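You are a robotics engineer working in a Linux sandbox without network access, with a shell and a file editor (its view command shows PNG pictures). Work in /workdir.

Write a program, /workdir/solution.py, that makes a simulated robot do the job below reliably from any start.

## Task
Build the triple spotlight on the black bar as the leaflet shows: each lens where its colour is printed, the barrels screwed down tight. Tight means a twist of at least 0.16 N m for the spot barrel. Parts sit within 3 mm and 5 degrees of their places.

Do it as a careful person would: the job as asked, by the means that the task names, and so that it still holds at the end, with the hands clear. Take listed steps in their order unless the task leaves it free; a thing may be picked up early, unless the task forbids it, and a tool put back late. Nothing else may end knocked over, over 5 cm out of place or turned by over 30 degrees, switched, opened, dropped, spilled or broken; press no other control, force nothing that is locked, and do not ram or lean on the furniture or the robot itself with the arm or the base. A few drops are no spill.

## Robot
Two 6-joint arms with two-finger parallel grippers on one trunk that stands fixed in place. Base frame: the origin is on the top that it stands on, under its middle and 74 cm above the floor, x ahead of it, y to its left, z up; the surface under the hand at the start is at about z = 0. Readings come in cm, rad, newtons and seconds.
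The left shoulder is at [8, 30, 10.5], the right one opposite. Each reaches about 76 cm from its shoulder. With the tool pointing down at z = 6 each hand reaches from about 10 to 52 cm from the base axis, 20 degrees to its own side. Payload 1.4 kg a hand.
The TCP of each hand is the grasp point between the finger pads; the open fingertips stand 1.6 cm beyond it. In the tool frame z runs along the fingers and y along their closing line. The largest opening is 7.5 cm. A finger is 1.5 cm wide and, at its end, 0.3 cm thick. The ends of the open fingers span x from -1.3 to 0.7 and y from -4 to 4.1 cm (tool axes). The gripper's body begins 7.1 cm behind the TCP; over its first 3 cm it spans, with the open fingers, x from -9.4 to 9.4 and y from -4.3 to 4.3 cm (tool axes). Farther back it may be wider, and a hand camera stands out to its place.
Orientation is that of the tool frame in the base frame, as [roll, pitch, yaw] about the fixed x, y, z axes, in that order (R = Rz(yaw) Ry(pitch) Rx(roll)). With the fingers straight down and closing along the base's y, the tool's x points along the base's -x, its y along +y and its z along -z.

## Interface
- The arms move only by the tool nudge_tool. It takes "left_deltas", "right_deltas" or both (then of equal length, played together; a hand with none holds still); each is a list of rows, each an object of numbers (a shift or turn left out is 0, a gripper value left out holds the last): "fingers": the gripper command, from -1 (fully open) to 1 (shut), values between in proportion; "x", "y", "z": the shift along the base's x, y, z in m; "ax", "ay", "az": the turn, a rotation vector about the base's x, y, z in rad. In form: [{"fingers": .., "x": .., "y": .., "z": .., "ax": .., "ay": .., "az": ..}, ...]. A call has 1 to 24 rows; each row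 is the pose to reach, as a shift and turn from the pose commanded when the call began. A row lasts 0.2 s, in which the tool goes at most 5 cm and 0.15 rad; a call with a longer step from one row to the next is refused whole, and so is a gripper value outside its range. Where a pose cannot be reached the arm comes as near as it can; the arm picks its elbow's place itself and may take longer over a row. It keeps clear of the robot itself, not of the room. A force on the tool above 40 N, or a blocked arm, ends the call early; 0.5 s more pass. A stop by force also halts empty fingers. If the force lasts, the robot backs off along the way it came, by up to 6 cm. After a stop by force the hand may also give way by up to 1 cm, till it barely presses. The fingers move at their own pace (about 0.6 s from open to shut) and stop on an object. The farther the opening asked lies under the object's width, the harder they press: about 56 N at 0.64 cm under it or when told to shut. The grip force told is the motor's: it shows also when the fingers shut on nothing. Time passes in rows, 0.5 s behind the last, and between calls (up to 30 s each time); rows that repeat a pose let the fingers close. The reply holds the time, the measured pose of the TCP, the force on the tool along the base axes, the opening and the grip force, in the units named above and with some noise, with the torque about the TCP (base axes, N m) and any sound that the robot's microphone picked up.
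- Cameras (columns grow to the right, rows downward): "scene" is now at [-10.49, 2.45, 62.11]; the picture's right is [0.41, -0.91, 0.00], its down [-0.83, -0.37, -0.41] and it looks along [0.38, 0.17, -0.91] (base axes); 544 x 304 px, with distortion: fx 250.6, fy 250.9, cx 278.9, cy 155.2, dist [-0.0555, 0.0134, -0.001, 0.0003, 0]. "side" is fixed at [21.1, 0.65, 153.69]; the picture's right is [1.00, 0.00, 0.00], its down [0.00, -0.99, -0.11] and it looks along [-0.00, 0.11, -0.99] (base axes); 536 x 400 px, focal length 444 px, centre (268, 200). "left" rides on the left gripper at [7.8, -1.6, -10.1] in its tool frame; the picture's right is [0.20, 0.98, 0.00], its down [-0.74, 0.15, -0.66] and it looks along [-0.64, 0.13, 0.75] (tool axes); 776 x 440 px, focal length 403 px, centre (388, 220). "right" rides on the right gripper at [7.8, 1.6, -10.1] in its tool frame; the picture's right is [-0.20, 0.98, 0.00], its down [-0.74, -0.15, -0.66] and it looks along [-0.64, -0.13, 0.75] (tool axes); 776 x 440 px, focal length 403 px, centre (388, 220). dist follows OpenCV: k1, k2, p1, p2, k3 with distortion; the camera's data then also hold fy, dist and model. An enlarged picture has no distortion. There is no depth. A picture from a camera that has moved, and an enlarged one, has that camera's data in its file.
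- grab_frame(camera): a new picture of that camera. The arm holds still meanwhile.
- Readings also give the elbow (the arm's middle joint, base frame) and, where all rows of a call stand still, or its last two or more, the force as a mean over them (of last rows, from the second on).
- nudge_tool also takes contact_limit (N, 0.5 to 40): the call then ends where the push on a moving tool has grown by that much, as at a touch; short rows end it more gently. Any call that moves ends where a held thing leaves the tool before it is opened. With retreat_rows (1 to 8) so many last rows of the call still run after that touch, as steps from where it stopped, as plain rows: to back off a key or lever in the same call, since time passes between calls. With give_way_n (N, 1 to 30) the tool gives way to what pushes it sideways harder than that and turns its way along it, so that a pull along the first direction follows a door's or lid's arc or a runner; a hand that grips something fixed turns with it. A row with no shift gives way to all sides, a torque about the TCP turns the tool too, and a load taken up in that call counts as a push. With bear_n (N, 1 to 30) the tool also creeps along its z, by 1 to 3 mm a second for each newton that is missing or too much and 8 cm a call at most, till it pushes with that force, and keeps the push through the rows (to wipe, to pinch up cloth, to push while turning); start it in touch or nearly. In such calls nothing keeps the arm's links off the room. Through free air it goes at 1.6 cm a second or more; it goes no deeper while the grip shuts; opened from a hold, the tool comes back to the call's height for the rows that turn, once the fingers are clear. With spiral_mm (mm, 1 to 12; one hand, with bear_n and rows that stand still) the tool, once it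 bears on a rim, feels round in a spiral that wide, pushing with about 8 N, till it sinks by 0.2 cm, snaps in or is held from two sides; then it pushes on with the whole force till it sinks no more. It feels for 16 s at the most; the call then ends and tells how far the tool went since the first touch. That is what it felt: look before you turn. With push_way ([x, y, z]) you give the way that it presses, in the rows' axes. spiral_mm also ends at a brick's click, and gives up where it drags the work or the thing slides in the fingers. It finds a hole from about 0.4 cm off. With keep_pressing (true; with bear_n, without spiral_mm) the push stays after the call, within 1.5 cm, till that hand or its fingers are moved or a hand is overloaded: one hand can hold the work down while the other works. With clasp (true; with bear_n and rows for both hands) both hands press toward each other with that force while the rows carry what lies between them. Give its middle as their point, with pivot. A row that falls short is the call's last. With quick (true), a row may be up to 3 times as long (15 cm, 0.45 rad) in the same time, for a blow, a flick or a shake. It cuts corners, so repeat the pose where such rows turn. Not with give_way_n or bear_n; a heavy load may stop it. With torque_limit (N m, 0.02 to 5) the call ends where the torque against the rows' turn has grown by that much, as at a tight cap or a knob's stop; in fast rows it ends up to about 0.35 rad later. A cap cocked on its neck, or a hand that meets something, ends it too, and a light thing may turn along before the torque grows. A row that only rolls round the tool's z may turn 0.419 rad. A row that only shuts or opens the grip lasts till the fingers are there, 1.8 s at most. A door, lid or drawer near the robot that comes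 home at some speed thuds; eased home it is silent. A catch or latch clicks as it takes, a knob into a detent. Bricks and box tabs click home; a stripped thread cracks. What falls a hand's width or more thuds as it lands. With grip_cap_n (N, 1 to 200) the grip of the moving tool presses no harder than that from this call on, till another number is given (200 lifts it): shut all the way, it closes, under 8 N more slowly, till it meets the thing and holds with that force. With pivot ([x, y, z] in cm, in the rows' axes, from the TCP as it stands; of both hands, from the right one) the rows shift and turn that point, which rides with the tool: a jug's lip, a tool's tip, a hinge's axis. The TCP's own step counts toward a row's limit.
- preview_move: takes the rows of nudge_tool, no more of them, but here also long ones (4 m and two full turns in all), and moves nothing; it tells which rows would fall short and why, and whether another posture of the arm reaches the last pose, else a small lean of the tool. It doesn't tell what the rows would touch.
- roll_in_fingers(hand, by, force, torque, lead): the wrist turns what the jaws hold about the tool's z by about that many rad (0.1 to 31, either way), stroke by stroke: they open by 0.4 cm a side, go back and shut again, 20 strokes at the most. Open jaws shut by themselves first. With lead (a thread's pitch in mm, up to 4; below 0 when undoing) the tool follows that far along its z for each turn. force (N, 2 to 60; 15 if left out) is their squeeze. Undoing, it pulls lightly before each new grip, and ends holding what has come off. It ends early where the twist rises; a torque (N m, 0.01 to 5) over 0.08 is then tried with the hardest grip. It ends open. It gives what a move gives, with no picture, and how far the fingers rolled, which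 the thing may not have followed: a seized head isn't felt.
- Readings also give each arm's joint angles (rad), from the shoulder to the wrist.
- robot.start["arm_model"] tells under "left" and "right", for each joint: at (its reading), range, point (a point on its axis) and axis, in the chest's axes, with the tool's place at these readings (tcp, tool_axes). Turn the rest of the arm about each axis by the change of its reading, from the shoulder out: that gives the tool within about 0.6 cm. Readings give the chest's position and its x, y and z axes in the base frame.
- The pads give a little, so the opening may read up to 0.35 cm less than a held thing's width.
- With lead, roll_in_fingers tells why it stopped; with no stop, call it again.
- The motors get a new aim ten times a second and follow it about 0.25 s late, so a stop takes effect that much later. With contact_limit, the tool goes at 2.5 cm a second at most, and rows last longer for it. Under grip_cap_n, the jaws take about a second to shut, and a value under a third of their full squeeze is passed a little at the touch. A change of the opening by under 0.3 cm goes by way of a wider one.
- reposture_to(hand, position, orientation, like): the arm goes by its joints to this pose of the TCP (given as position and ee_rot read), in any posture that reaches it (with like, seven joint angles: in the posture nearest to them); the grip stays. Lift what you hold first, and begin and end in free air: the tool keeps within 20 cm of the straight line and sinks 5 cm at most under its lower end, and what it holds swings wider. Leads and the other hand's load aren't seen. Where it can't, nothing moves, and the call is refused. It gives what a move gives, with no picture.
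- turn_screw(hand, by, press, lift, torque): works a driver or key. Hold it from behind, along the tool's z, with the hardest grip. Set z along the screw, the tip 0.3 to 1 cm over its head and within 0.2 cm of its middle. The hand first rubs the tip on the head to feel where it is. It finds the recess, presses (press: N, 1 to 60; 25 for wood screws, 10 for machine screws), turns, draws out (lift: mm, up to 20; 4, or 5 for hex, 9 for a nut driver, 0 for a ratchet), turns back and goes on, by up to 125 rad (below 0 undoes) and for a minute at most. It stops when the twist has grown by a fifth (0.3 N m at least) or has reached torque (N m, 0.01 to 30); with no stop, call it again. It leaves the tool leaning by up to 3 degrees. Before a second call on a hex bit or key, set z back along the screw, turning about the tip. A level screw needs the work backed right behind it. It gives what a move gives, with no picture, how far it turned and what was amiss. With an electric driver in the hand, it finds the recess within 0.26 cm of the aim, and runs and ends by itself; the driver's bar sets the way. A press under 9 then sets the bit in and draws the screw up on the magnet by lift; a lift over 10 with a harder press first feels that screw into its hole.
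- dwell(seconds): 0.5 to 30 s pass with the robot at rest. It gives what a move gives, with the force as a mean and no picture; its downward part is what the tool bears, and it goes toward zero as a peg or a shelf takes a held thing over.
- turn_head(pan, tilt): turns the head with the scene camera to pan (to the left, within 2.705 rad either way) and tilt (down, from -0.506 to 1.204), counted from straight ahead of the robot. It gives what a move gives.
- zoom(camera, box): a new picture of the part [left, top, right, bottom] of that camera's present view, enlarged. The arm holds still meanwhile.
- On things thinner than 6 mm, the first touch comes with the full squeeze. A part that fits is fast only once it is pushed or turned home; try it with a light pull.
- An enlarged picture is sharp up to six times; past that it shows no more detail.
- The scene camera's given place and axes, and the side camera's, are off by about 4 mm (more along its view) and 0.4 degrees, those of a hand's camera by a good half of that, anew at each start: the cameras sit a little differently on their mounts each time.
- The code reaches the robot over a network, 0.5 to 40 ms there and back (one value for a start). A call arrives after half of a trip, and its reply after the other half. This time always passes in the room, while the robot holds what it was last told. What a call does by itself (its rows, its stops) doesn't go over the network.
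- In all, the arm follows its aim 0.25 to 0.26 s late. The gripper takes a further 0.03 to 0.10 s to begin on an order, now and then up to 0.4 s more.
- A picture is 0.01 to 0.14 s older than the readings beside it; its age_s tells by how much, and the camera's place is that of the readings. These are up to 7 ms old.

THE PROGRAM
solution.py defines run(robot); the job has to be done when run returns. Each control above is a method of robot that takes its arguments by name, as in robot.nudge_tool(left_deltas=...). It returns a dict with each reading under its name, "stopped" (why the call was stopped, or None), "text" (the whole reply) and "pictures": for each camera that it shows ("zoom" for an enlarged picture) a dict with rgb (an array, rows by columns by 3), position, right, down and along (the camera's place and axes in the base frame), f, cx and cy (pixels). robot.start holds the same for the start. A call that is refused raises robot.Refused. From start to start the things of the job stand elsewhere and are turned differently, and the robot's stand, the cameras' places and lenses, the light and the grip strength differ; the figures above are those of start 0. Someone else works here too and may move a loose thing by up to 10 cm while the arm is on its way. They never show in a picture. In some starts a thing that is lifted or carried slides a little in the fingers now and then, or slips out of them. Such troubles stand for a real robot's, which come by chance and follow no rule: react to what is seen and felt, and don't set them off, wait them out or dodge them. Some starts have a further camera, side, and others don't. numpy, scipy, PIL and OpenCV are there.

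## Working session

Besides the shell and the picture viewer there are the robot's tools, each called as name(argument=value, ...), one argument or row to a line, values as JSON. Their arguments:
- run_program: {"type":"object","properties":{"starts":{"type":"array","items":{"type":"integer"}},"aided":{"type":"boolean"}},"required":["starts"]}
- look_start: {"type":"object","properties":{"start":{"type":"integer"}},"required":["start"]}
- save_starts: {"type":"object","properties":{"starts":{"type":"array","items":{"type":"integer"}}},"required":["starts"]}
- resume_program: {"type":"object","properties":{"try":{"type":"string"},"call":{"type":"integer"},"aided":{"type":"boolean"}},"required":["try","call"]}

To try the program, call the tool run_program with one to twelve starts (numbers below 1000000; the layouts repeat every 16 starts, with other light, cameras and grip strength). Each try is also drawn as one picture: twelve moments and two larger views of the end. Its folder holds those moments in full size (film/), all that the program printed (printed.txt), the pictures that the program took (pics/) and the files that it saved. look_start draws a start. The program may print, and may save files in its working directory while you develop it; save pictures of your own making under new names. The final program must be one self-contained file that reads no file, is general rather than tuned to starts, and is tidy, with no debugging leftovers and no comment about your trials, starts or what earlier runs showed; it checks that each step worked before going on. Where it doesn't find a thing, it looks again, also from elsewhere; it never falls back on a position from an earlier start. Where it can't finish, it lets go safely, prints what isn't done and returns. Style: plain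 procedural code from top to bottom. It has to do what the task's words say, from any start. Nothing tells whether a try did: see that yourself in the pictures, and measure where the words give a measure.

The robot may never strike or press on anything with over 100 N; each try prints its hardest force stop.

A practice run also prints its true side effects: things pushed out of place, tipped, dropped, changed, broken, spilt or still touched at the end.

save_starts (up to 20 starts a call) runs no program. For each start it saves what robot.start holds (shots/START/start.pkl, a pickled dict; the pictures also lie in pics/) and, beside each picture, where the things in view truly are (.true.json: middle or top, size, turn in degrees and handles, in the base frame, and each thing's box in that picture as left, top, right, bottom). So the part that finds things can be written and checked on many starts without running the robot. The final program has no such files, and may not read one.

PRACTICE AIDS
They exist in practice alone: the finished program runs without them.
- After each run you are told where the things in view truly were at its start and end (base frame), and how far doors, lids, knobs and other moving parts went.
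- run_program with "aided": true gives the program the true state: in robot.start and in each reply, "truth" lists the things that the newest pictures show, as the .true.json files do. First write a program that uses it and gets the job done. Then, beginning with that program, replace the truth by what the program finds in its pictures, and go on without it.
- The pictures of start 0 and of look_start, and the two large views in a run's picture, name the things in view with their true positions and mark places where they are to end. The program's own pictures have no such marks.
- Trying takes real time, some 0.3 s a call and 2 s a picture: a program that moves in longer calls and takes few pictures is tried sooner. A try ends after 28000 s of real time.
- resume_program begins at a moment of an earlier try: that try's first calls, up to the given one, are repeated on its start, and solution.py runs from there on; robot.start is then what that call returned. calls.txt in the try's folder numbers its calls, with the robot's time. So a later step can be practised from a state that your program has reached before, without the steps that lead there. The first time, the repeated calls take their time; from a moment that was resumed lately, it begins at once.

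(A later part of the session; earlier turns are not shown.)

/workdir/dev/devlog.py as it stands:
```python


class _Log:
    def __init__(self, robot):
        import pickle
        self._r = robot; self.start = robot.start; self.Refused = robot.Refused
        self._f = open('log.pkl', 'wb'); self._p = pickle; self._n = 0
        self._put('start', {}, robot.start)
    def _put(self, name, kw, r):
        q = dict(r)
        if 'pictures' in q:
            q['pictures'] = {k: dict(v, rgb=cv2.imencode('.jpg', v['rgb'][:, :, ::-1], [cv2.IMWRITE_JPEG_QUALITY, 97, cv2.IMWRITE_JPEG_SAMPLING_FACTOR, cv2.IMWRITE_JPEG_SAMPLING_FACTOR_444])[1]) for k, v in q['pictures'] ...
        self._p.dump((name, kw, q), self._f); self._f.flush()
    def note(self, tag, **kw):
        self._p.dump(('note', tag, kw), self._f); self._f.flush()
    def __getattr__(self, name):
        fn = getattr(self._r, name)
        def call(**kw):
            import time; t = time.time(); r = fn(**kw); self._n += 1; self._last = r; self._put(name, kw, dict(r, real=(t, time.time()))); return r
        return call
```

```bash
cd /workdir; cat build.sh; wc -l src/*.py; ls dev; ls runs | tail -30
```

```text
#!/bin/bash
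cd /workdir
if [ "$1" = final ]; then cat src/*.py > solution.py; else cat src/*.py dev/devlog.py dev/trace.py $@ > solution.py; fi
python3 -c "import ast;ast.parse(open('/workdir/solution.py').read())" && wc -l solution.py
  102 src/10_head.py
  138 src/20_geom.py
  289 src/30_track.py
  150 src/35_find.py
  250 src/40_move.py
  274 src/50_plan.py
  171 src/60_map.py
  340 src/70_handle.py
  112 src/80_run.py
 1826 total
a1.py
a2.py
a27.py
a27b.py
a3.py
a4.py
a5.py
arm.py
b1.py
b2.py
b3.py
base.py
bench.py
bshow.py
c1.py
c10.py
c11.py
c12.py
c13.py
c2.py
c3.py
c4.py
c5.py
c6.py
c7.py
c8.py
c9.py
cal1.pkl
calls.py
ctx.sh
det.py
devlog.py
dims.py
dims2.py
ds.py
e1.py
e2.py
e3.py
e4.py
e5.py
ed.py
em.py
fing.py
g1.py
g2.py
h1.py
h2.py
ins.py
j1.py
j2.py
j3.py
j4.py
kin.py
lint.py
m1.py
mock.py
p27.py
pv.py
pv2.py
pv3.py
pv4.py
reach.py
replay.py
replay2.py
s1.py
solution_026.py
sp.py
src_022
src_024
src_025
src_025b
src_026
sv.py
t1.py
t10.py
t11.py
t12.py
t2.py
t3.py
t4.py
t5.py
t6.py
t7.py
t8.py
t8b.py
t9.py
trace.py
trk.py
truth.py
vis.py
x1.py
x2.py
x3.py
x4.py
x5.py
x6.py
x7.py
y1.py
024_start75
024_start76
024_start77
024_start78
025_start79
025_start80
025_start81
025_start82
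025_start83
025_start84
025_start85
025_start86
025_start87
025_start90
025_start91
025_start93
026_start100
026_start102
026_start103
026_start106
026_start107
026_start109
026_start123
026_start88
026_start92
026_start95
026_start96
026_start98
027_start139
027_start155
```

```bash
cd /workdir; cat src/10_head.py src/40_move.py src/50_plan.py
```

```text
"""Builds the triple spotlight: heat sinks, LED modules, reflector cups, lenses, barrels.

The head camera maps the table. Each grasp and each insertion is then steered by the hand's
camera, which fits edge models of the parts, and is checked by another look afterwards.
Lengths are in cm, angles in rad, poses are 4 x 4 matrices in the base frame.
"""
import contextlib
import itertools
from collections import Counter

import cv2
import numpy as np
from scipy import ndimage
from scipy.spatial.transform import Rotation

HANDS = ("left", "right")
UP = np.array([0.0, 0.0, 1.0])

# The arm: joint ranges (the elbow is kept bent), how far friction keeps each joint behind its command,
# and the run-up that settles this.
LOW = np.array([-2.58, -1.536, 0.62, -1.536, -1.536, -2.06])
HIGH = np.array([2.58, 2.06, 3.054, 1.5, 1.536, 2.06])
LAG_RISING = np.array([0.0087, 0.017, 0.018, 0.024, 0.018, 0.014])
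LAG_FALLING = np.array([0.0087, 0.026, 0.018, 0.024, 0.018, 0.014])
RUN_UP = np.array([0.012, 0.016, 0.016, 0.02, 0.02, 0.02])
READING_SIGNS = {"left": np.array([-1, 1, 1, 1, -1, -1]), "right": np.ones(6)}
WRIST_TO_TCP = np.array([4.4, 0.0, 16.63])

# A finger's outline in the tool frame: x, distance outward from the pad, z.
FINGER_INNER = np.array([[0.6, 0, 1.48], [-0.51, 0, 1.48], [-1.73, 0, 0.13], [-4.99, 0.23, -3.4]])
FINGER_OUTER = np.array([[0.6, 0.26, 1.48], [0.6, 0.75, -1.24], [0.6, 2.15, -4.6]])

# The parts, each in a frame at the middle of its underside.
# solids: cylinders (radius, bottom, top); rings: circular edges (radius, height); face: the clearest of them;
# tip: height of the fingertips in the grasp; seat: its height when fitted; depth: how far it slides in.
PARTS = {
    "sink": dict(solids=[(2.1, 1.0, 2.8)], rings=[(2.04, 2.8), (2.1, 2.74), (2.1, 1.0)],
                 face=(2.08, 2.8), tip=1.45, seat=2.4, depth=1.0),
    "led": dict(solids=[(2.0, 0.0, 0.6), (1.35, 0.6, 1.2)],
                rings=[(2.0, 0.6), (2.0, 0.0), (1.35, 0.6), (1.35, 1.2), (1.04, 1.2)],
                face=(2.0, 0.6), tip=0.14, seat=5.2, depth=0.8),
    "cup": dict(solids=[(2.2, 0.5, 2.3)], rings=[(1.96, 2.3), (2.2, 2.3), (2.2, 0.5)],
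                face=(2.1, 2.3), tip=1.0, seat=5.9, depth=0.5),
    "lens": dict(solids=[(2.2, 0.4, 1.2)], rings=[(2.12, 1.2), (2.2, 1.115), (2.2, 0.4)],
                 face=(2.17, 1.15), tip=0.72, seat=7.8, depth=0.4),
    "barrel": dict(solids=[(2.8, 0.0, 7.0)], rings=[(1.93, 7.0), (2.72, 7.0), (2.8, 6.9), (2.8, 0.0)],
                   face=(1.93, 7.0), tip=4.2, seat=2.4, depth=6.6),
}
ORDER, KEYED = list(PARTS), ("sink", "led")
SEATS = (-10.0, 0.0, 10.0)
PIN_OFFSET, PIN_RADIUS = 1.7, 0.2
NOTCH_HALF_WIDTH, NOTCH_ROOT = 0.26, 1.45
BAR_HALF_LENGTH, BAR_HALF_WIDTH, BAR_TOP = 15.4, 4.2, 2.4
COLLAR_RADIUS, COLLAR_TOP, THREAD_START, POCKET = 2.33, 3.4, 0.5, (1.54, 1.04)

# How the parts look along circles (radius, height[, half of the arc that faces the camera]): the ranges of
# warmth and lightness, compared with the table's, of the lightness's spread and of its deepest dip.
GREY, EVEN = (-0.75, -0.18), (0.0, 0.09)
LOOKS = {
    ("sink", None): {(0.6, 2.8): dict(warmth=GREY, lightness=(-0.05, 9), spread=EVEN),
                     (1.2, 2.8): dict(spread=EVEN), (1.7, 3.1): dict(warmth=GREY, dip=(0.25, 9))},
    ("led", None): {(0.4, 0.7): dict(warmth=(0.3, 9)), (1.2, 1.2): dict(warmth=GREY, lightness=(0.4, 9)),
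                    (1.7, 0.6): dict(warmth=GREY, lightness=(0.35, 9))},
    ("cup", None): {(1.3, 2.3): dict(warmth=GREY, lightness=(-0.6, 0.7), spread=(0.11, 9)),
                    (2.08, 2.3): dict(warmth=(-0.75, -0.1), lightness=(-9, 0.05)),
                    (2.2, 1.4, 1.0): dict(lightness=(-9, -0.2))},
    ("lens", "amber"): {(r, 1.2): dict(warmth=(0.45, 9), lightness=(-0.3, 9), dip=(0, 0.5)) for r in (0.6, 1.7)},
    ("lens", "white"): {(r, 1.2): dict(warmth=GREY, lightness=(0.45, 9), dip=(0, 0.2)) for r in (0.6, 1.2, 1.7)},
    ("lens", "blue"): {(r, 1.2): dict(warmth=(-9, -1.0), spread=(0, 0.2)) for r in (0.6, 1.7)},
    ("barrel", None): {(1.2, 7.0): dict(warmth=(-0.75, 0.1), lightness=(-9, 0.3)),
                       (2.36, 7.0): dict(warmth=GREY, lightness=(0.5, 9), spread=(0, 0.15)),
                       (2.8, 5.0, 1.0): dict(warmth=GREY, lightness=(0.0, 9))},
}
MAP_LOW, MAP_HIGH = np.array([-20.0, -85.0]), np.array([85.0, 85.0])

# The grasps to choose from.
TILTS = np.array([0.0, 0.1, 0.2, 0.3, 0.45, 0.6, -0.2, -0.35, -0.5, -0.65])
HEADINGS = np.arange(48) * np.pi / 24

# The merit that a model's fit to a picture has to have, and the merit that leaves no doubt.
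CONFIRMED, CERTAIN = 0.5, 0.65

# The doubt about a thing's place, lean and yaw as a hand sees it: after a long, a short and a tiny move;
# for a part on the way down to it; for a part that is held, that has been let go and that has slid.
FAR, NEAR, CLOSE = (1.2, 0.05, 0.05), (0.45, 0.025, 0.025), (0.2, 0.01, 0.01)
ABOVE, BESIDE = (0.6, 0.04, 0.05), (0.25, 0.015, 0.03)
HELD, LET_GO, SLID = (0.15, 0.015, 0.03), (0.25, 0.04, 0.05), (0.8, 0.15, 0.1)

# Grips in N: the light one slips on a barrel that has come down. Twists in N m, as read with the wrist's friction.
FIRM_GRIP, LIGHT_GRIP = 25, 12
SNUG_TWIST, TIGHT_TWIST = 0.17, 0.4

# A barrel that stops before it has been turned this far is not down.
LEAST_TURN = 4 * np.pi

# Where a hand looks for what the head cannot see: the arm's swing and reach, and the hand's turn.
LOOKOUTS = ((0.7, 16, 1.6), (0.55, 30, 1.2), (0.0, 22, 0.0), (-0.7, 20, -1.4), (0.7, 24, 0.0), (-0.7, 24, 0.0),
            (-0.5, 34, -1.4), (-0.5, 34, 1.4))

ARMS = {}


# ---------------------------------------------------------------- moving

def take_readings(reply):
    for hand in HANDS:
        angles = np.array(reply[hand + "_joint angles"])[[0, 1, 3, 4, 5, 6]] - [0, 0, 0, 0, np.pi / 2, 0]
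        ARMS[hand].update(read=angles * READING_SIGNS[hand], width=reply[hand + "_grip_width"],
                          twist=reply[hand + "_wrist_torque"][2])
    return reply


def camera_pose(picture):
    left, _, right = np.linalg.svd(np.array([picture["right"], picture["down"], picture["along"]]).T)
    return pose(picture["position"], left @ right)


def set_up_arms(robot):
    """Each arm's record. read: the joints' readings; command: what they were last told; way: how they last turned;
    still: those that the last run-in held; shift and slant: the readings' error; errors: these two as last seen over
    each square of the table; goal: the pose last travelled to; mishaps: the goals at which a step failed.
    """
    for hand in HANDS:
        points = np.array(robot.start["arm_model"][hand]["point"]) + robot.start["chest position"]
        ARMS[hand] = dict(shoulder=np.array([points[0, 0], points[0, 1], points[1, 2]]), shift=np.zeros(3),
                          slant=np.zeros(3), errors={}, way=np.ones(6), fingers=-1.0, held=None, goal=np.eye(4),
                          still=np.zeros(6, bool), mishaps=[], checked=False)
    take_readings(robot.start)
    for hand in HANDS:
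        arm, picture = ARMS[hand], robot.start["pictures"][hand]
        arm["command"] = arm["read"].copy()
        arm["drawn mount"] = inverse(tool_now(hand)) @ camera_pose(picture)
        arm["mount"] = arm["drawn mount"].copy()


def lag(way):
    return np.where(way > 0, LAG_RISING, -LAG_FALLING)


def send(robot, hand, commands, **options):
    """Plays joint commands as rows of the tool's pose, splitting those that are too long."""
    arm = ARMS[hand]
    steps, last = [], arm["command"]
    for command in commands:
        change = inverse(read_pose(hand, last)) @ read_pose(hand, command)
        count = int(max(np.linalg.norm(change[:3, 3]) / 4.5, np.linalg.norm(turn_vector(change)) / 0.135)) + 1
        steps += list(np.linspace(last, command, count + 1)[1:])
        last = command
    for first in range(0, len(steps), 24):
        origin, rows = read_pose(hand, arm["command"]), []
        for command in steps[first:first + 24]:
            tool = read_pose(hand, command)
            values = np.r_[(tool - origin)[:3, 3] / 100, turn_vector(tool @ inverse(origin)), arm["fingers"]]
            rows.append(dict(zip(("x", "y", "z", "ax", "ay", "az", "fingers"), values.tolist())))
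        reply = take_readings(robot.nudge_tool(**{hand + "_deltas": rows}, **options))
        arm["command"] = arm["read"].copy() if reply["stopped"] else command
        if reply["stopped"]:
            break
    return reply


def follow(robot, hand, path, free=True, **options):
    """Leads the joints along a path, each command running ahead by the joint's friction.

    In free air, whatever a joint misses at the end corrects the record of its command.
    """
    arm = ARMS[hand]
    commands, last, run_up = [], arm["read"], np.zeros(6)
    for joints in list(path) + [path[-1]] * 2:
        aim = np.clip(joints, LOW + 0.03, HIGH - 0.03)
        way = np.where(np.abs(aim - last) > 1e-5, np.sign(aim - last), arm["way"])
        run_up = np.where(way == arm["way"], run_up, 0) + np.abs(aim - last)
        commands.append(np.where(run_up > 1e-5, aim + lag(way), arm["command"]))
        arm["way"], last = way, aim
    reply = send(robot, hand, commands, **options)
    if arm["held"] and arm["width"] < arm["held"]["width"] - 1.0:
        kind, arm["held"] = arm["held"]["kind"], None
        raise Setback("a %s slipped out of the %s hand" % (kind, hand))
    if free and reply["stopped"]:
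        raise Setback("the %s arm was stopped: %s" % (hand, reply["stopped"]))
    if free:
        miss = arm["read"] - last
        small = np.clip(miss, -0.006, 0.006)
        arm["command"] = arm["command"] + miss - small * np.where(run_up > 0.012, 0.4, 1.0)
    return reply


def nearest_joints(hand, tool, pivot=None):
    """Joints for the pose, leaning the tool outward about the pivot as little as the arm's reach demands."""
    side = turn([0, 0, bearing(hand, tool[:3, 3])]) @ [0, -1.0, 0]
    for tilt in np.arange(0, 1.0, 0.01):
        joints = joints_for(hand, about(tool[:3, 3] if pivot is None else pivot, turn(side * tilt)) @ tool)
        if joints is not None and min(joints[2] - LOW[2], upper_limits(joints)[3] - joints[3]) > 0.035:
            return joints
    raise Setback("a place is out of the %s arm's reach" % hand)


def straight(hand, start, end, step=2.0):
    twist = turn_vector(end @ inverse(start))
    shift = (end - start)[:3, 3]
    count = int(max(np.linalg.norm(shift) / step, np.linalg.norm(twist) / (0.05 * step))) + 1
    return [nearest_joints(hand, pose(start[:3, 3] + share * shift, turn(share * twist) @ start[:3, :3]))
            for share in np.linspace(0, 1, count + 1)[1:]]


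def glide(robot, hand, tool, step=2.0, **options):
    return follow(robot, hand, straight(hand, tool_now(hand), tool, step), **options)


def pinned(hand, joints, fixed, values):
    """Holds some joints at given values. The others keep the TCP, or the part held, in its place.

    Returns the joints and how far the tool leans for it.
    """
    held, tool = ARMS[hand]["held"], read_pose(hand, joints)
    pivot = held["pose"][:3, 3] if held else np.zeros(3)

    def error(trial):
        change = inverse(tool) @ read_pose(hand, trial)
        return np.r_[carry(change, pivot) - pivot, turn_vector(change)]

    result = np.where(fixed, values, joints)
    jacobian = np.array([error(joints + 1e-4 * step) for step in np.eye(6)[~fixed]]).T / 1e-4
    for _ in range(2):
        result[~fixed] -= np.linalg.lstsq(jacobian, error(result), rcond=None)[0]
    return result, np.linalg.norm(error(result)[3:])


def may_rest(hand, joints, values):
    """Which of the two sticky joints at the shoulder can stay at these values, the others making up for it."""
    return np.array([index < 2 and pinned(hand, joints, np.arange(6) == index, values)[1] < 0.015
                     for index in range(6)])


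def run_in(hand, tool, height):
    """A path that ends by coming straight down, each joint either resting or last moving in a known way."""
    arm = ARMS[hand]
    above, final = nearest_joints(hand, raised(tool, height)), nearest_joints(hand, tool)
    arm["still"] = may_rest(hand, above, final)
    resting = arm["still"] & may_rest(hand, final, arm["read"])
    final = pinned(hand, final, resting, arm["read"])[0]
    above = pinned(hand, above, arm["still"], final)[0]
    run_up = (RUN_UP + arm["still"] * [0, 0.02, 0, 0, 0, 0]) * ~resting
    back = above - np.where(final - above < -1e-4, -run_up, run_up)
    path = straight(hand, tool_now(hand), tool_pose(hand, back))
    path = [pinned(hand, joints, resting, arm["read"])[0] for joints in path]
    return path + list(np.linspace(back, above, 4)) + list(np.linspace(above, final, 5)[1:])


def settle(robot, hand, tool):
    """Comes to rest at a pose in free air. A hand that twice falls short on the same side has met something."""
    last = np.zeros(3)
    for _ in range(3):
        follow(robot, hand, run_in(hand, tool, 0.8))
        miss = (tool_now(hand) - tool)[:3, 3]
        if np.linalg.norm(miss) < 0.7:
            return
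        if miss @ last > 0.6:
            break
        last = miss
    raise Setback("the %s hand is held up short of its place" % hand)


def sink_by(robot, hand, depth):
    """Goes on straight down from a run-in, keeping the commands' lead over the joints."""
    arm, tool = ARMS[hand], tool_now(hand)
    path = straight(hand, tool, raised(tool, -depth), 0.25)
    path = [pinned(hand, joints, arm["still"], arm["read"])[0] for joints in path + path[-1:]]
    return send(robot, hand, [joints + arm["command"] - arm["read"] for joints in path])


def relax(robot, hand):
    """Takes the load off what the hand presses on."""
    send(robot, hand, [ARMS[hand]["read"]] * 2)


def lift(robot, hand, height):
    glide(robot, hand, raised(tool_now(hand), height), 0.8)


def set_opening(robot, hand, width, **options):
    ARMS[hand]["fingers"] = float(np.clip(1 - width / 3.75, -1, 1))
    return send(robot, hand, [ARMS[hand]["command"]] * 3, **options)


class Setback(Exception):
    """A step did not work; it may be tried again from a fresh look."""


# ---------------------------------------------------------------- looking with a hand's camera

def as_view(picture):
    return dict(rgb=picture["rgb"], pose=camera_pose(picture), f=picture["f"],
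                centre=np.array([picture["cx"], picture["cy"]]))


def enlarged(robot, camera, middle, half_height):
    """A picture of part of the camera's view, which has no distortion."""
    size = np.array(robot.start["pictures"][camera]["rgb"].shape[1::-1], float)
    half = size / size[1] * np.clip(half_height, size[1] / 12, size[1] / 2)
    middle = np.clip(middle, half, size - half)
    box = np.round(np.r_[middle - half, middle + half]).astype(int).tolist()
    return as_view(robot.zoom(camera=camera, box=box)["pictures"]["zoom"])


def hand_view(robot, hand, point=None, radius=100.0):
    """A picture from the hand that shows so many cm around the point."""
< truncated lines 308-323 >
...n, fixed=False):
    """Corrects the arm's readings so that a thing seen stands upright at its known height; gives its pose then.

    For a fixed thing, its known place and yaw count as well.
    """
    arm, point = ARMS[hand], tool_now(hand)[:3, 3]
    rotation = known[:3, :3] @ placed[:3, :3].T if fixed else turn(unit(np.cross(placed[:3, 2], UP)) * lean_of(placed))
    placed = about(point, rotation) @ placed
    step = (known - placed)[:3, 3] * (1.0 if fixed else UP)
    slant = turn([0, 0, -bearing(hand, point + step)]) @ turn_vector(rotation @ slant_at(hand, point))
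    if np.linalg.norm(slant) > 0.25 or np.linalg.norm(arm["shift"] + step) > 5.0:
        raise Setback("a sighting does not fit the %s arm's readings" % hand)
    arm.update(shift=arm["shift"] + step, slant=slant)
    arm["errors"][square_under(hand)] = arm["shift"], slant
    aim_view(view, hand)
    return pose(step) @ placed


def calibrate_mount(robot, hand):
    """Finds how the camera really sits on the hand from the outline of the open fingers."""
    arm = ARMS[hand]
    tool = tool_now(hand)
    view = hand_view(robot, hand, carry(tool, (0, 0, -1)), 5.0)
    del view["tool"]
    seen, merit = locate(view, alone("fingers"), tool, tool[:3, 3], (0.4, 0.008, 0.008))
    if merit > 0.6:
        arm["mount"] = inverse(seen) @ view["pose"]
    return merit > 0.6


# ---------------------------------------------------------------- choosing grasps and ways that are clear

def extent(kind):
    """A part's radius and height."""
    solids = PARTS[kind]["solids"]
    return solids[0][0], 3.6 if kind == "sink" else solids[-1][2]


def open_width(kind):
    return min(7.5, 2 * extent(kind)[0] + 2.2)


def hand_points(width):
    """Points on the camera, the gripper's body and the fingers, in the tool frame."""
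    points = list(itertools.product((6.2, 7.8, 9.4), (-3.2, -1.6, 0, 1.6, 3.2), (-8.2, -11.5)))
    for z, back in ((-7.1, -9.4), (-9.5, -10.0), (-12.0, -10.5), (-14.5, -10.5), (-17.0, -10.0)):
        body = itertools.product(np.linspace(back, 1.5, 6), np.linspace(-4.3, 4.3, 5))
        points += [(x, y, z) for x, y in body if z == -7.1 or x in (back, 1.5) or abs(y) == 4.3]
    for side in (-1, 1):
        corners = finger_points(width, side)
        for a, b in ((0, 1), (1, 2), (2, 3), (3, 4), (2, 5), (4, 5), (5, 8), (6, 7), (7, 8)):
            points += list(np.linspace(corners[a], corners[b], 5))
    return np.array(points)


def robot_columns(working):
    """Standing cylinders (x, y, radius, top) for the head's leaning mast, the arms' bases and the idle arm."""
    columns = [(2.0, 0.0, 5.5, 1.5)] + [(1.5 - 0.25 * z, 0.0, 3.2 + z / 20, z + 4.0) for z in range(0, 40, 4)]
    for hand in HANDS:
        x, y, _ = ARMS[hand]["shoulder"]
        columns.append((x, y, 8.2, 9.6 if hand == working else 45.0))
        columns += [(x - 0.5, y + side * 6.2, 6.1, 6.4) for side in (-1, 1)]
    return columns


def columns_of(world, hand, without=None):
    """The same for all that stands on the table, except for one loose thing or one stack."""
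    columns = robot_columns(hand)
    for thing in world["loose"]:
        (x, y, z), (radius, height) = thing["pose"][:3, 3], extent(thing["kind"])
        columns += [] if thing is without else [(x, y, radius, z + height)]
    if world["bar"] is not None:
        columns += [(*carry(world["bar"], (x, 0, 0))[:2], 4.6, BAR_TOP) for x in np.linspace(-13, 13, 9)]
        for x, stack in zip(SEATS, world["stacks"]):
            top = PARTS[stack[-1]]["seat"] + extent(stack[-1])[1] if stack else COLLAR_TOP
            if stack is not without:
                columns.append((*carry(world["bar"], (x, 0, 0))[:2], 2.8 if "barrel" in stack else 2.4, top))
    return np.array(columns)


def clearances(points, columns):
    sideways = np.hypot(points[:, :1] - columns[:, 0], points[:, 1:2] - columns[:, 1]) - columns[:, 2]
    return np.maximum(sideways, points[:, 2:] - columns[:, 3]).min(1)


def gap_to_upper_arm(hand, joints, points):
    offsets = (carry(read_pose(hand, joints), points) - ARMS[hand]["shoulder"]) @ turn([0, 0, joints[0]]) - [2.0, 0, 0]
    along = np.array([np.sin(joints[1]), 0, np.cos(joints[1])])
    return np.linalg.norm(offsets - np.clip(offsets @ along, 0, 26.4)[:, None] * along, axis=1).min() - 4.4


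def overhang(world, points):
    return sample(world["overhang"], (points[None, :, :2] - MAP_LOW)[..., ::-1] + 0.5)[0]


def crowding(world, hand, joints, points, columns):
    """How near the hand comes to things: a cost, and the least gap.

    What stands past the bare table is either as high as a carton or higher and leaning back.
    Nothing is known of the room behind the arms, so the elbow is to stay out of it.
    """
    tool, shoulder = tool_pose(hand, joints), ARMS[hand]["shoulder"]
    elbow = shoulder + turn([0, 0, joints[0]]) @ [2.0 + 26.4 * np.sin(joints[1]), 0, 26.4 * np.cos(joints[1])]
    forearm = np.linspace(elbow, carry(tool, (-4.4, 0, -24.0)), 7)
    gap, points = gap_to_upper_arm(hand, joints, points), carry(tool, points)
    gap = min(gap, clearances(points, columns).min(), clearances(forearm, columns).min() - 4.0)
    beyond = overhang(world, points) + 2.0
    cost = 0.1 * max(0.0, beyond.max()) + 0.5 * max(0.0, (beyond - 0.4 * points[:, 2]).max())
    cost += 1.5 * np.clip(np.minimum(beyond - 0.5, 2 * (11.0 - points[:, 2])).max(), 0, 4)
    cost += 0.5 * max(0.0, shoulder[0] - elbow[0] - 3.0)
    return cost + 1.5 * max(0.0, 1.6 - gap) ** 2, gap


def strain(world, hand, tools, points, columns):
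    """What speaks against working at these poses: little room for the joints or around the hand, and mishaps."""
    costs = []
    for tool in tools:
        joints = joints_for(hand, tool)
        if joint_room(joints) < 0.04:
            return np.inf
        cost, gap = crowding(world, hand, joints, points, columns)
        if gap < -1.2:
            return np.inf
        cost += 10 * max(0.0, 0.3 - gap) + 12 * max(0.0, 0.16 - joint_room(joints))
        costs.append(cost + 2 * max(0.0, 1.0 - joints[2]) + 0.1 * abs(joints[5]))
    return max(costs) + sum(2.5 * np.exp(-2 * ((tools[0] - mishap)[:3, :3] ** 2).sum())
                            for mishap in ARMS[hand]["mishaps"] if np.linalg.norm((tools[0] - mishap)[:2, 3]) < 10)


def grasp_pose(kind, position, heading, tilt):
    """The tool's pose with the pads' ends on the part's axis and their lowest corner at the part's grip height."""
    rotation = pointing(heading, tilt)
    across = np.clip(0.05 + 0.6 * tilt, -0.2, 0.3)
    corner = FINGER_INNER[0 if tilt > 0 else 1, 0]
    point = position + UP * (PARTS[kind]["tip"] + (corner - across) * np.sin(tilt))
    return pose(point - rotation @ [across, 0, 1.48], rotation)


def grasp_costs(world, hand, kind, position, without, rise):
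    """The strain of each tilt and heading at a place and so far above it."""
    points, columns = hand_points(open_width(kind)), columns_of(world, hand, without)
    columns = columns[np.linalg.norm(columns[:, :2] - position[:2], axis=1) < 26]
    columns = np.vstack([columns, robot_columns(hand)[:1]])
    costs = np.full((len(TILTS), len(HEADINGS)), np.inf)
    for (i, tilt), (j, heading) in itertools.product(enumerate(TILTS), enumerate(HEADINGS)):
        tool = grasp_pose(kind, position, heading, tilt)
        costs[i, j] = strain(world, hand, (tool, raised(tool, rise)), points, columns) + abs(tilt)
    return costs


def seat_position(world, kind, seat):
    return carry(world["bar"], (SEATS[seat], 0, PARTS[kind]["seat"]))


def seat_costs(world, hand, kind, seat):
    """The same at a seat. Looking along the bar, the camera would see little of it past a barrel."""
    position, rise = seat_position(world, kind, seat), PARTS[kind]["depth"] + 1.2
    blindness = (0.6 if kind == "barrel" else 0.25) * np.cos(HEADINGS - yaw_of(world["bar"])) ** 2
    return grasp_costs(world, hand, kind, position, world["stacks"][seat], rise) + 8 * TILTS[:, None] ** 2 + blindness


def cheapest(start, end, steps=None):
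    """The best grasp for a move: its cost, tilt and the headings at both ends, so many steps apart if given."""
    steps = range(len(HEADINGS)) if steps is None else steps
    costs = np.array([start + np.roll(end, -step, axis=1) for step in steps])
    k, i, j = np.unravel_index(costs.argmin(), costs.shape)
    return dict(cost=costs[k, i, j], tilt=TILTS[i], heading=HEADINGS[j], end_heading=HEADINGS[1] * (j + steps[k]))


def free_spots(world, hands, count=4):
    """Bare places on the table that lie well for these hands."""
    places = level_grid((6, -60), (50, 60), 2.0, 0.0).reshape(-1, 3)
    room = np.minimum(clearances(places, columns_of(world, None)), -overhang(world, places) - 2)
    costs = np.maximum(0, 7.5 - room) ** 2 + np.where(room < 4, np.inf, 0)
    for hand in hands:
        costs += 0.15 * np.maximum(0, np.abs(reach_of(hand, places) - 28) - 8) ** 2
    spots = []
    for index in np.argsort(costs):
        if len(spots) < count and costs[index] < np.inf and all(np.linalg.norm(places[index] - s) > 7 for s in spots):
            spots.append(places[index])
    return spots


def direct_move(world, thing, start, end):
    steps = None
    if thing["kind"] in KEYED:
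        step = int(round((yaw_of(world["bar"]) - yaw_of(thing["pose"])) / HEADINGS[1]))
        steps = (step, step + len(HEADINGS) // 2)
    return cheapest(start, end, steps)


def choose_move(world, things):
    """The next move of one of these things: to a seat, or first to a spot from which it is easier to fit."""
    kind = things[0]["kind"]
    seats = [seat for seat, stack in enumerate(world["stacks"]) if kind not in stack]
    at_seat = {(hand, seat): seat_costs(world, hand, kind, seat) for hand in HANDS for seat in seats}
    moves, at_spot = [], []
    for thing, hand in itertools.product(things, HANDS):
        start = grasp_costs(world, hand, kind, thing["pose"][:3, 3], thing, 2.5)
        for seat in [seat for seat in seats if thing["colour"] in (None, world["colours"][seat])]:
            move = dict(direct_move(world, thing, start, at_seat[hand, seat]),
                        thing=thing, hand=hand, seat=seat, spot=None)
            move["cost"] += 0.0 if len(world["stacks"][seat]) == ORDER.index(kind) else np.inf
            moves.append(move)
            if move["cost"] < 3 or start.min() == np.inf:
                continue
            at_spot = at_spot or [(spot, {side: grasp_costs(world, side, kind, spot, None, 2.5) for side in HANDS})
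                                  for spot in free_spots(world, HANDS) + free_spots(world, [hand], count=1)]
            for spot, costs in at_spot:
                onward = min(cheapest(costs[side], at_seat[side, seat])["cost"] for side in HANDS)
                relay = cheapest(start, costs[hand])
                moves.append({**move, **relay, "spot": spot, "cost": relay["cost"] + onward + 2 + 3 * thing["relays"]})

    def best(thing, seat):
        fitting = [move for move in moves if move["thing"] is thing and move["seat"] == seat]
        return min(fitting, key=lambda move: move["cost"], default=dict(cost=np.inf))

    count = min(len(things), len(seats))
    plans = [[best(thing, seat) for thing, seat in zip(some, order)]
             for some in itertools.combinations(things, count) for order in itertools.permutations(seats, count)]
    plan = min(plans, key=lambda plan: sum(min(move["cost"], 1e3) for move in plan))
    move = min(plan, key=lambda move: move["cost"])
    if move["cost"] == np.inf:
        raise Setback("no %s can be taken to the bar" % kind)
    return move


def cruising_height(hand):
    """The TCP's height at which the hand and its load pass over everything."""
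    held = ARMS[hand]["held"]
    return 14.5 + (PARTS[held["kind"]]["tip"] if held else 0)


def aloft(hand, tool, height):
    """Joints for a pose raised to at least this height. Near the arm's base, the gripper's body keeps its distance."""
    for _ in range(3):
        tool = raised(tool, max(0.0, height - tool[2, 3]))
        joints = nearest_joints(hand, tool, carry(tool, (0, 0, -8 if reach_of(hand, tool[:3, 3]) < 24 else 0)))
        tool = tool_pose(hand, joints)
    return joints


def climb(hand, tool):
    """The way from a pose up to cruising height."""
    top = max(tool[2, 3], cruising_height(hand))
    return [aloft(hand, tool, height) for height in np.linspace(tool[2, 3], top, int((top - tool[2, 3]) / 1.5) + 2)]


def swing_over(hand, start, end, radius, roll):
    """A way between two postures at cruising height. While the arm swings it is drawn in, and the hand may be rolled."""
    stops, path = [start], []
    for tool in (tool_pose(hand, start), tool_pose(hand, end)):
        inward = turn([0, 0, bearing(hand, tool[:3, 3])]) @ [min(0.0, radius - reach_of(hand, tool[:3, 3])), 0, 0]
        joints = aloft(hand, pose(inward) @ tool, cruising_height(hand))
        stops.append(joints if roll is None else np.r_[joints[:4], 0.0, roll])
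    for first, last in zip(stops, stops[1:] + [end]):
        length = np.linalg.norm((tool_pose(hand, last) - tool_pose(hand, first))[:3, 3])
        for joints in np.linspace(first, last, int(max(length / 3.2, np.abs(last - first).max() / 0.11)) + 2)[1:]:
            path.append(aloft(hand, tool_pose(hand, joints), cruising_height(hand)))
    return path


def travel(robot, world, hand, tool):
    """Rises, swings over on the clearest way and comes down to the pose."""
    up = climb(hand, tool_now(hand))
    expect_error(hand, tool[:3, 3])
    down, ways = climb(hand, tool)[::-1], []
    points, columns = hand_points(7.5), columns_of(world, hand)
    for radius, roll in itertools.product((99, 44, 38, 32, 26, 20, 15), (None, -1.5, 1.5)):
        with contextlib.suppress(Setback):
            ways.append(swing_over(hand, up[-1], down[0], radius, roll))

    def trouble(way):
        return sum(crowding(world, hand, joints, points, columns)[0] ** 2 + (0.02 if joint_room(joints) > 0.02 else 5)
                   for joints in way)

    if not ways:
        raise Setback("there is no way for the %s arm" % hand)
    ARMS[hand]["goal"] = tool
    follow(robot, hand, up[1:] + min(ways, key=trouble) + down[1:])


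def around_shoulder(hand, swing, radius, turned=0.0):
    """A pose at a safe height; the swing and the hand's turn count outward."""
    side = np.sign(ARMS[hand]["shoulder"][1])
    position = ARMS[hand]["shoulder"] * [1, 1, 0] + turn([0, 0, side * swing]) @ [radius, 0, 0]
    return pose(position + UP * max(17.0, cruising_height(hand)), pointing(side * (swing + turned)))


def resting_pose(hand):
    return around_shoulder(hand, 1.05, 19.0)


def is_parked(hand):
    return np.abs(ARMS[hand]["read"] - aloft(hand, resting_pose(hand), 0.0)).max() < 0.15


def park(robot, world, hand):
    if not is_parked(hand):
        travel(robot, world, hand, resting_pose(hand))


def make_way(robot, world, hand):
    park(robot, world, HANDS[1 - HANDS.index(hand)])
```

```bash
cd /workdir; cat src/20_geom.py; sed -n 200,228p src/40_move.py
```

```text
# ---------------------------------------------------------------- geometry

def turn(vector):
    return cv2.Rodrigues(np.array(vector, float))[0]


def turn_vector(matrix):
    return Rotation.from_matrix(matrix[:3, :3]).as_rotvec()


def pose(position=(0, 0, 0), rotation=np.eye(3)):
    matrix = np.eye(4)
    matrix[:3, :3], matrix[:3, 3] = rotation, position
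    return matrix


def upright(position, yaw=0.0):
    return pose(position, turn([0, 0, yaw]))


def inverse(matrix):
    return np.linalg.inv(matrix)


def carry(matrix, points):
    return np.asarray(points, float) @ matrix[:3, :3].T + matrix[:3, 3]


def raised(matrix, height):
    return pose(UP * height) @ matrix


def about(point, rotation):
    return pose(point - rotation @ point, rotation)


def yaw_of(matrix):
    return np.arctan2(matrix[1, 0] - matrix[0, 1], matrix[0, 0] + matrix[1, 1])


def lean_of(matrix):
    return np.arccos(np.clip(matrix[2, 2], -1, 1))


def wrapped(angle, period=2 * np.pi):
    return (angle + period / 2) % period - period / 2


def unit(vectors):
    return vectors / np.maximum(np.linalg.norm(vectors, axis=-1, keepdims=True), 1e-9)


def read_pose(hand, joints):
    """Forward kinematics: the tool's pose as the robot reads it."""
    rotation = turn([0, 0, joints[0]])
    position = ARMS[hand]["shoulder"] + rotation @ [2.0, 0, 0]
    for angle, link in zip(joints[1:4], ([0, 0, 26.4], [-6.0, 0, 24.5], [0, 0, 7.4])):
        rotation = rotation @ turn([0, angle, 0])
        position = position + rotation @ link
    rotation = rotation @ turn([joints[4], 0, 0]) @ turn([0, 0, joints[5]])
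    return pose(position + rotation @ WRIST_TO_TCP, rotation)


def read_joints(hand, tool):
    """Inverse kinematics of a pose as read, elbow up; None where the arm is too short."""
    wrist = carry(tool, -WRIST_TO_TCP) - ARMS[hand]["shoulder"]
    swing = np.arctan2(wrist[1], wrist[0])
    local = turn([0, 0, -swing]) @ tool[:3, :3]
    pitch = np.arctan2(local[0, 2], local[2, 2]) % (2 * np.pi)
    out = np.hypot(wrist[0], wrist[1]) - 2.0 - 7.4 * np.sin(pitch)
    high = wrist[2] - 7.4 * np.cos(pitch)
    upper, fore = 26.4, np.hypot(6.0, 24.5)
    cosine = (out ** 2 + high ** 2 - upper ** 2 - fore ** 2) / (2 * upper * fore)
    if abs(cosine) > 0.99:
        return None
    bend = np.arccos(cosine)
    shoulder = np.arctan2(out, high) - np.arctan2(fore * np.sin(bend), upper + fore * cosine)
    elbow = bend + np.arctan2(6.0, 24.5)
    return np.array([swing, shoulder, elbow, pitch - shoulder - elbow,
                     -np.arcsin(np.clip(local[1, 2], -1, 1)), np.arctan2(local[1, 0], local[1, 1])])


def slant_at(hand, position):
    """The turn from the tool as read to the true tool; it swings round with the arm."""
    return turn(turn([0, 0, bearing(hand, position)]) @ ARMS[hand]["slant"])


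def tool_pose(hand, joints):
    """The tool's true pose, as far as the camera has shown it."""
    tool = read_pose(hand, joints)
    position = tool[:3, 3] + ARMS[hand]["shift"]
    return pose(position, slant_at(hand, position) @ tool[:3, :3])


def joints_for(hand, tool):
    return read_joints(hand, pose(tool[:3, 3] - ARMS[hand]["shift"], slant_at(hand, tool[:3, 3]).T @ tool[:3, :3]))


def upper_limits(joints):
    """The wrist comes to its stop at a lower reading as the arm stretches."""
    return HIGH - [0, 0, 0, 0.12 * max(0.0, 1.75 - joints[2]), 0, 0]


def joint_room(joints):
    """How far the joints are from the nearest end of their ranges."""
    return -1.0 if joints is None else min((joints - LOW).min(), (upper_limits(joints) - joints).min())


def tool_now(hand):
    return tool_pose(hand, ARMS[hand]["read"])


def square_under(hand):
    return tuple(4.0 * np.round(tool_now(hand)[:2, 3] / 4.0))


def expect_error(hand, place):
    """Takes the readings' error to be like those that the camera has shown near this place."""
    arm = ARMS[hand]
    if arm["errors"]:
        weights = (1 + ((np.array(list(arm["errors"])) - place[:2]) ** 2).sum(1) / 36) ** -2
        arm["shift"], arm["slant"] = np.average(list(arm["errors"].values()), axis=0, weights=weights)


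def pointing(heading, tilt=0.0):
    """Fingers down, their camera looking toward the heading, and leaning that way by the tilt."""
    return turn([0, 0, heading]) @ turn([0, -tilt, 0]) @ np.diag([-1.0, 1.0, -1.0])


def reach_of(hand, points):
    return np.linalg.norm((points - ARMS[hand]["shoulder"])[..., :2], axis=-1)


def bearing(hand, point):
    offset = point[:2] - ARMS[hand]["shoulder"][:2]
    return np.arctan2(offset[1], offset[0])


    box = np.round(np.r_[middle - half, middle + half]).astype(int).tolist()
    return as_view(robot.zoom(camera=camera, box=box)["pictures"]["zoom"])


def hand_view(robot, hand, point=None, radius=100.0):
    """A picture from the hand that shows so many cm around the point."""
    arm, whole = ARMS[hand], aim_view(as_view(robot.start["pictures"][hand]), hand)
    point = whole["pose"][:3, 3] + 15 * whole["pose"][:3, 2] if point is None else point
    view = enlarged(robot, hand, project(whole, point), radius * pixels_per_cm(whole, point))
    joints = read_joints(hand, view["pose"] @ inverse(arm["drawn mount"]))
    if joints is not None and np.abs(joints - arm["read"]).max() < 0.05:
        arm["read"] = joints
    return aim_view(view, hand)


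def aim_view(view, hand):
    tool = tool_now(hand)
    view.update(pose=tool @ ARMS[hand]["mount"], tool=tool, width=ARMS[hand]["width"])
    return view


def level(hand, view, placed, known, fixed=False):
    """Corrects the arm's readings so that a thing seen stands upright at its known height; gives its pose then.

    For a fixed thing, its known place and yaw count as well.
    """
    arm, point = ARMS[hand], tool_now(hand)[:3, 3]
    rotation = known[:3, :3] @ placed[:3, :3].T if fixed else turn(unit(np.cross(placed[:3, 2], UP)) * lean_of(placed))
    placed = about(point, rotation) @ placed
```

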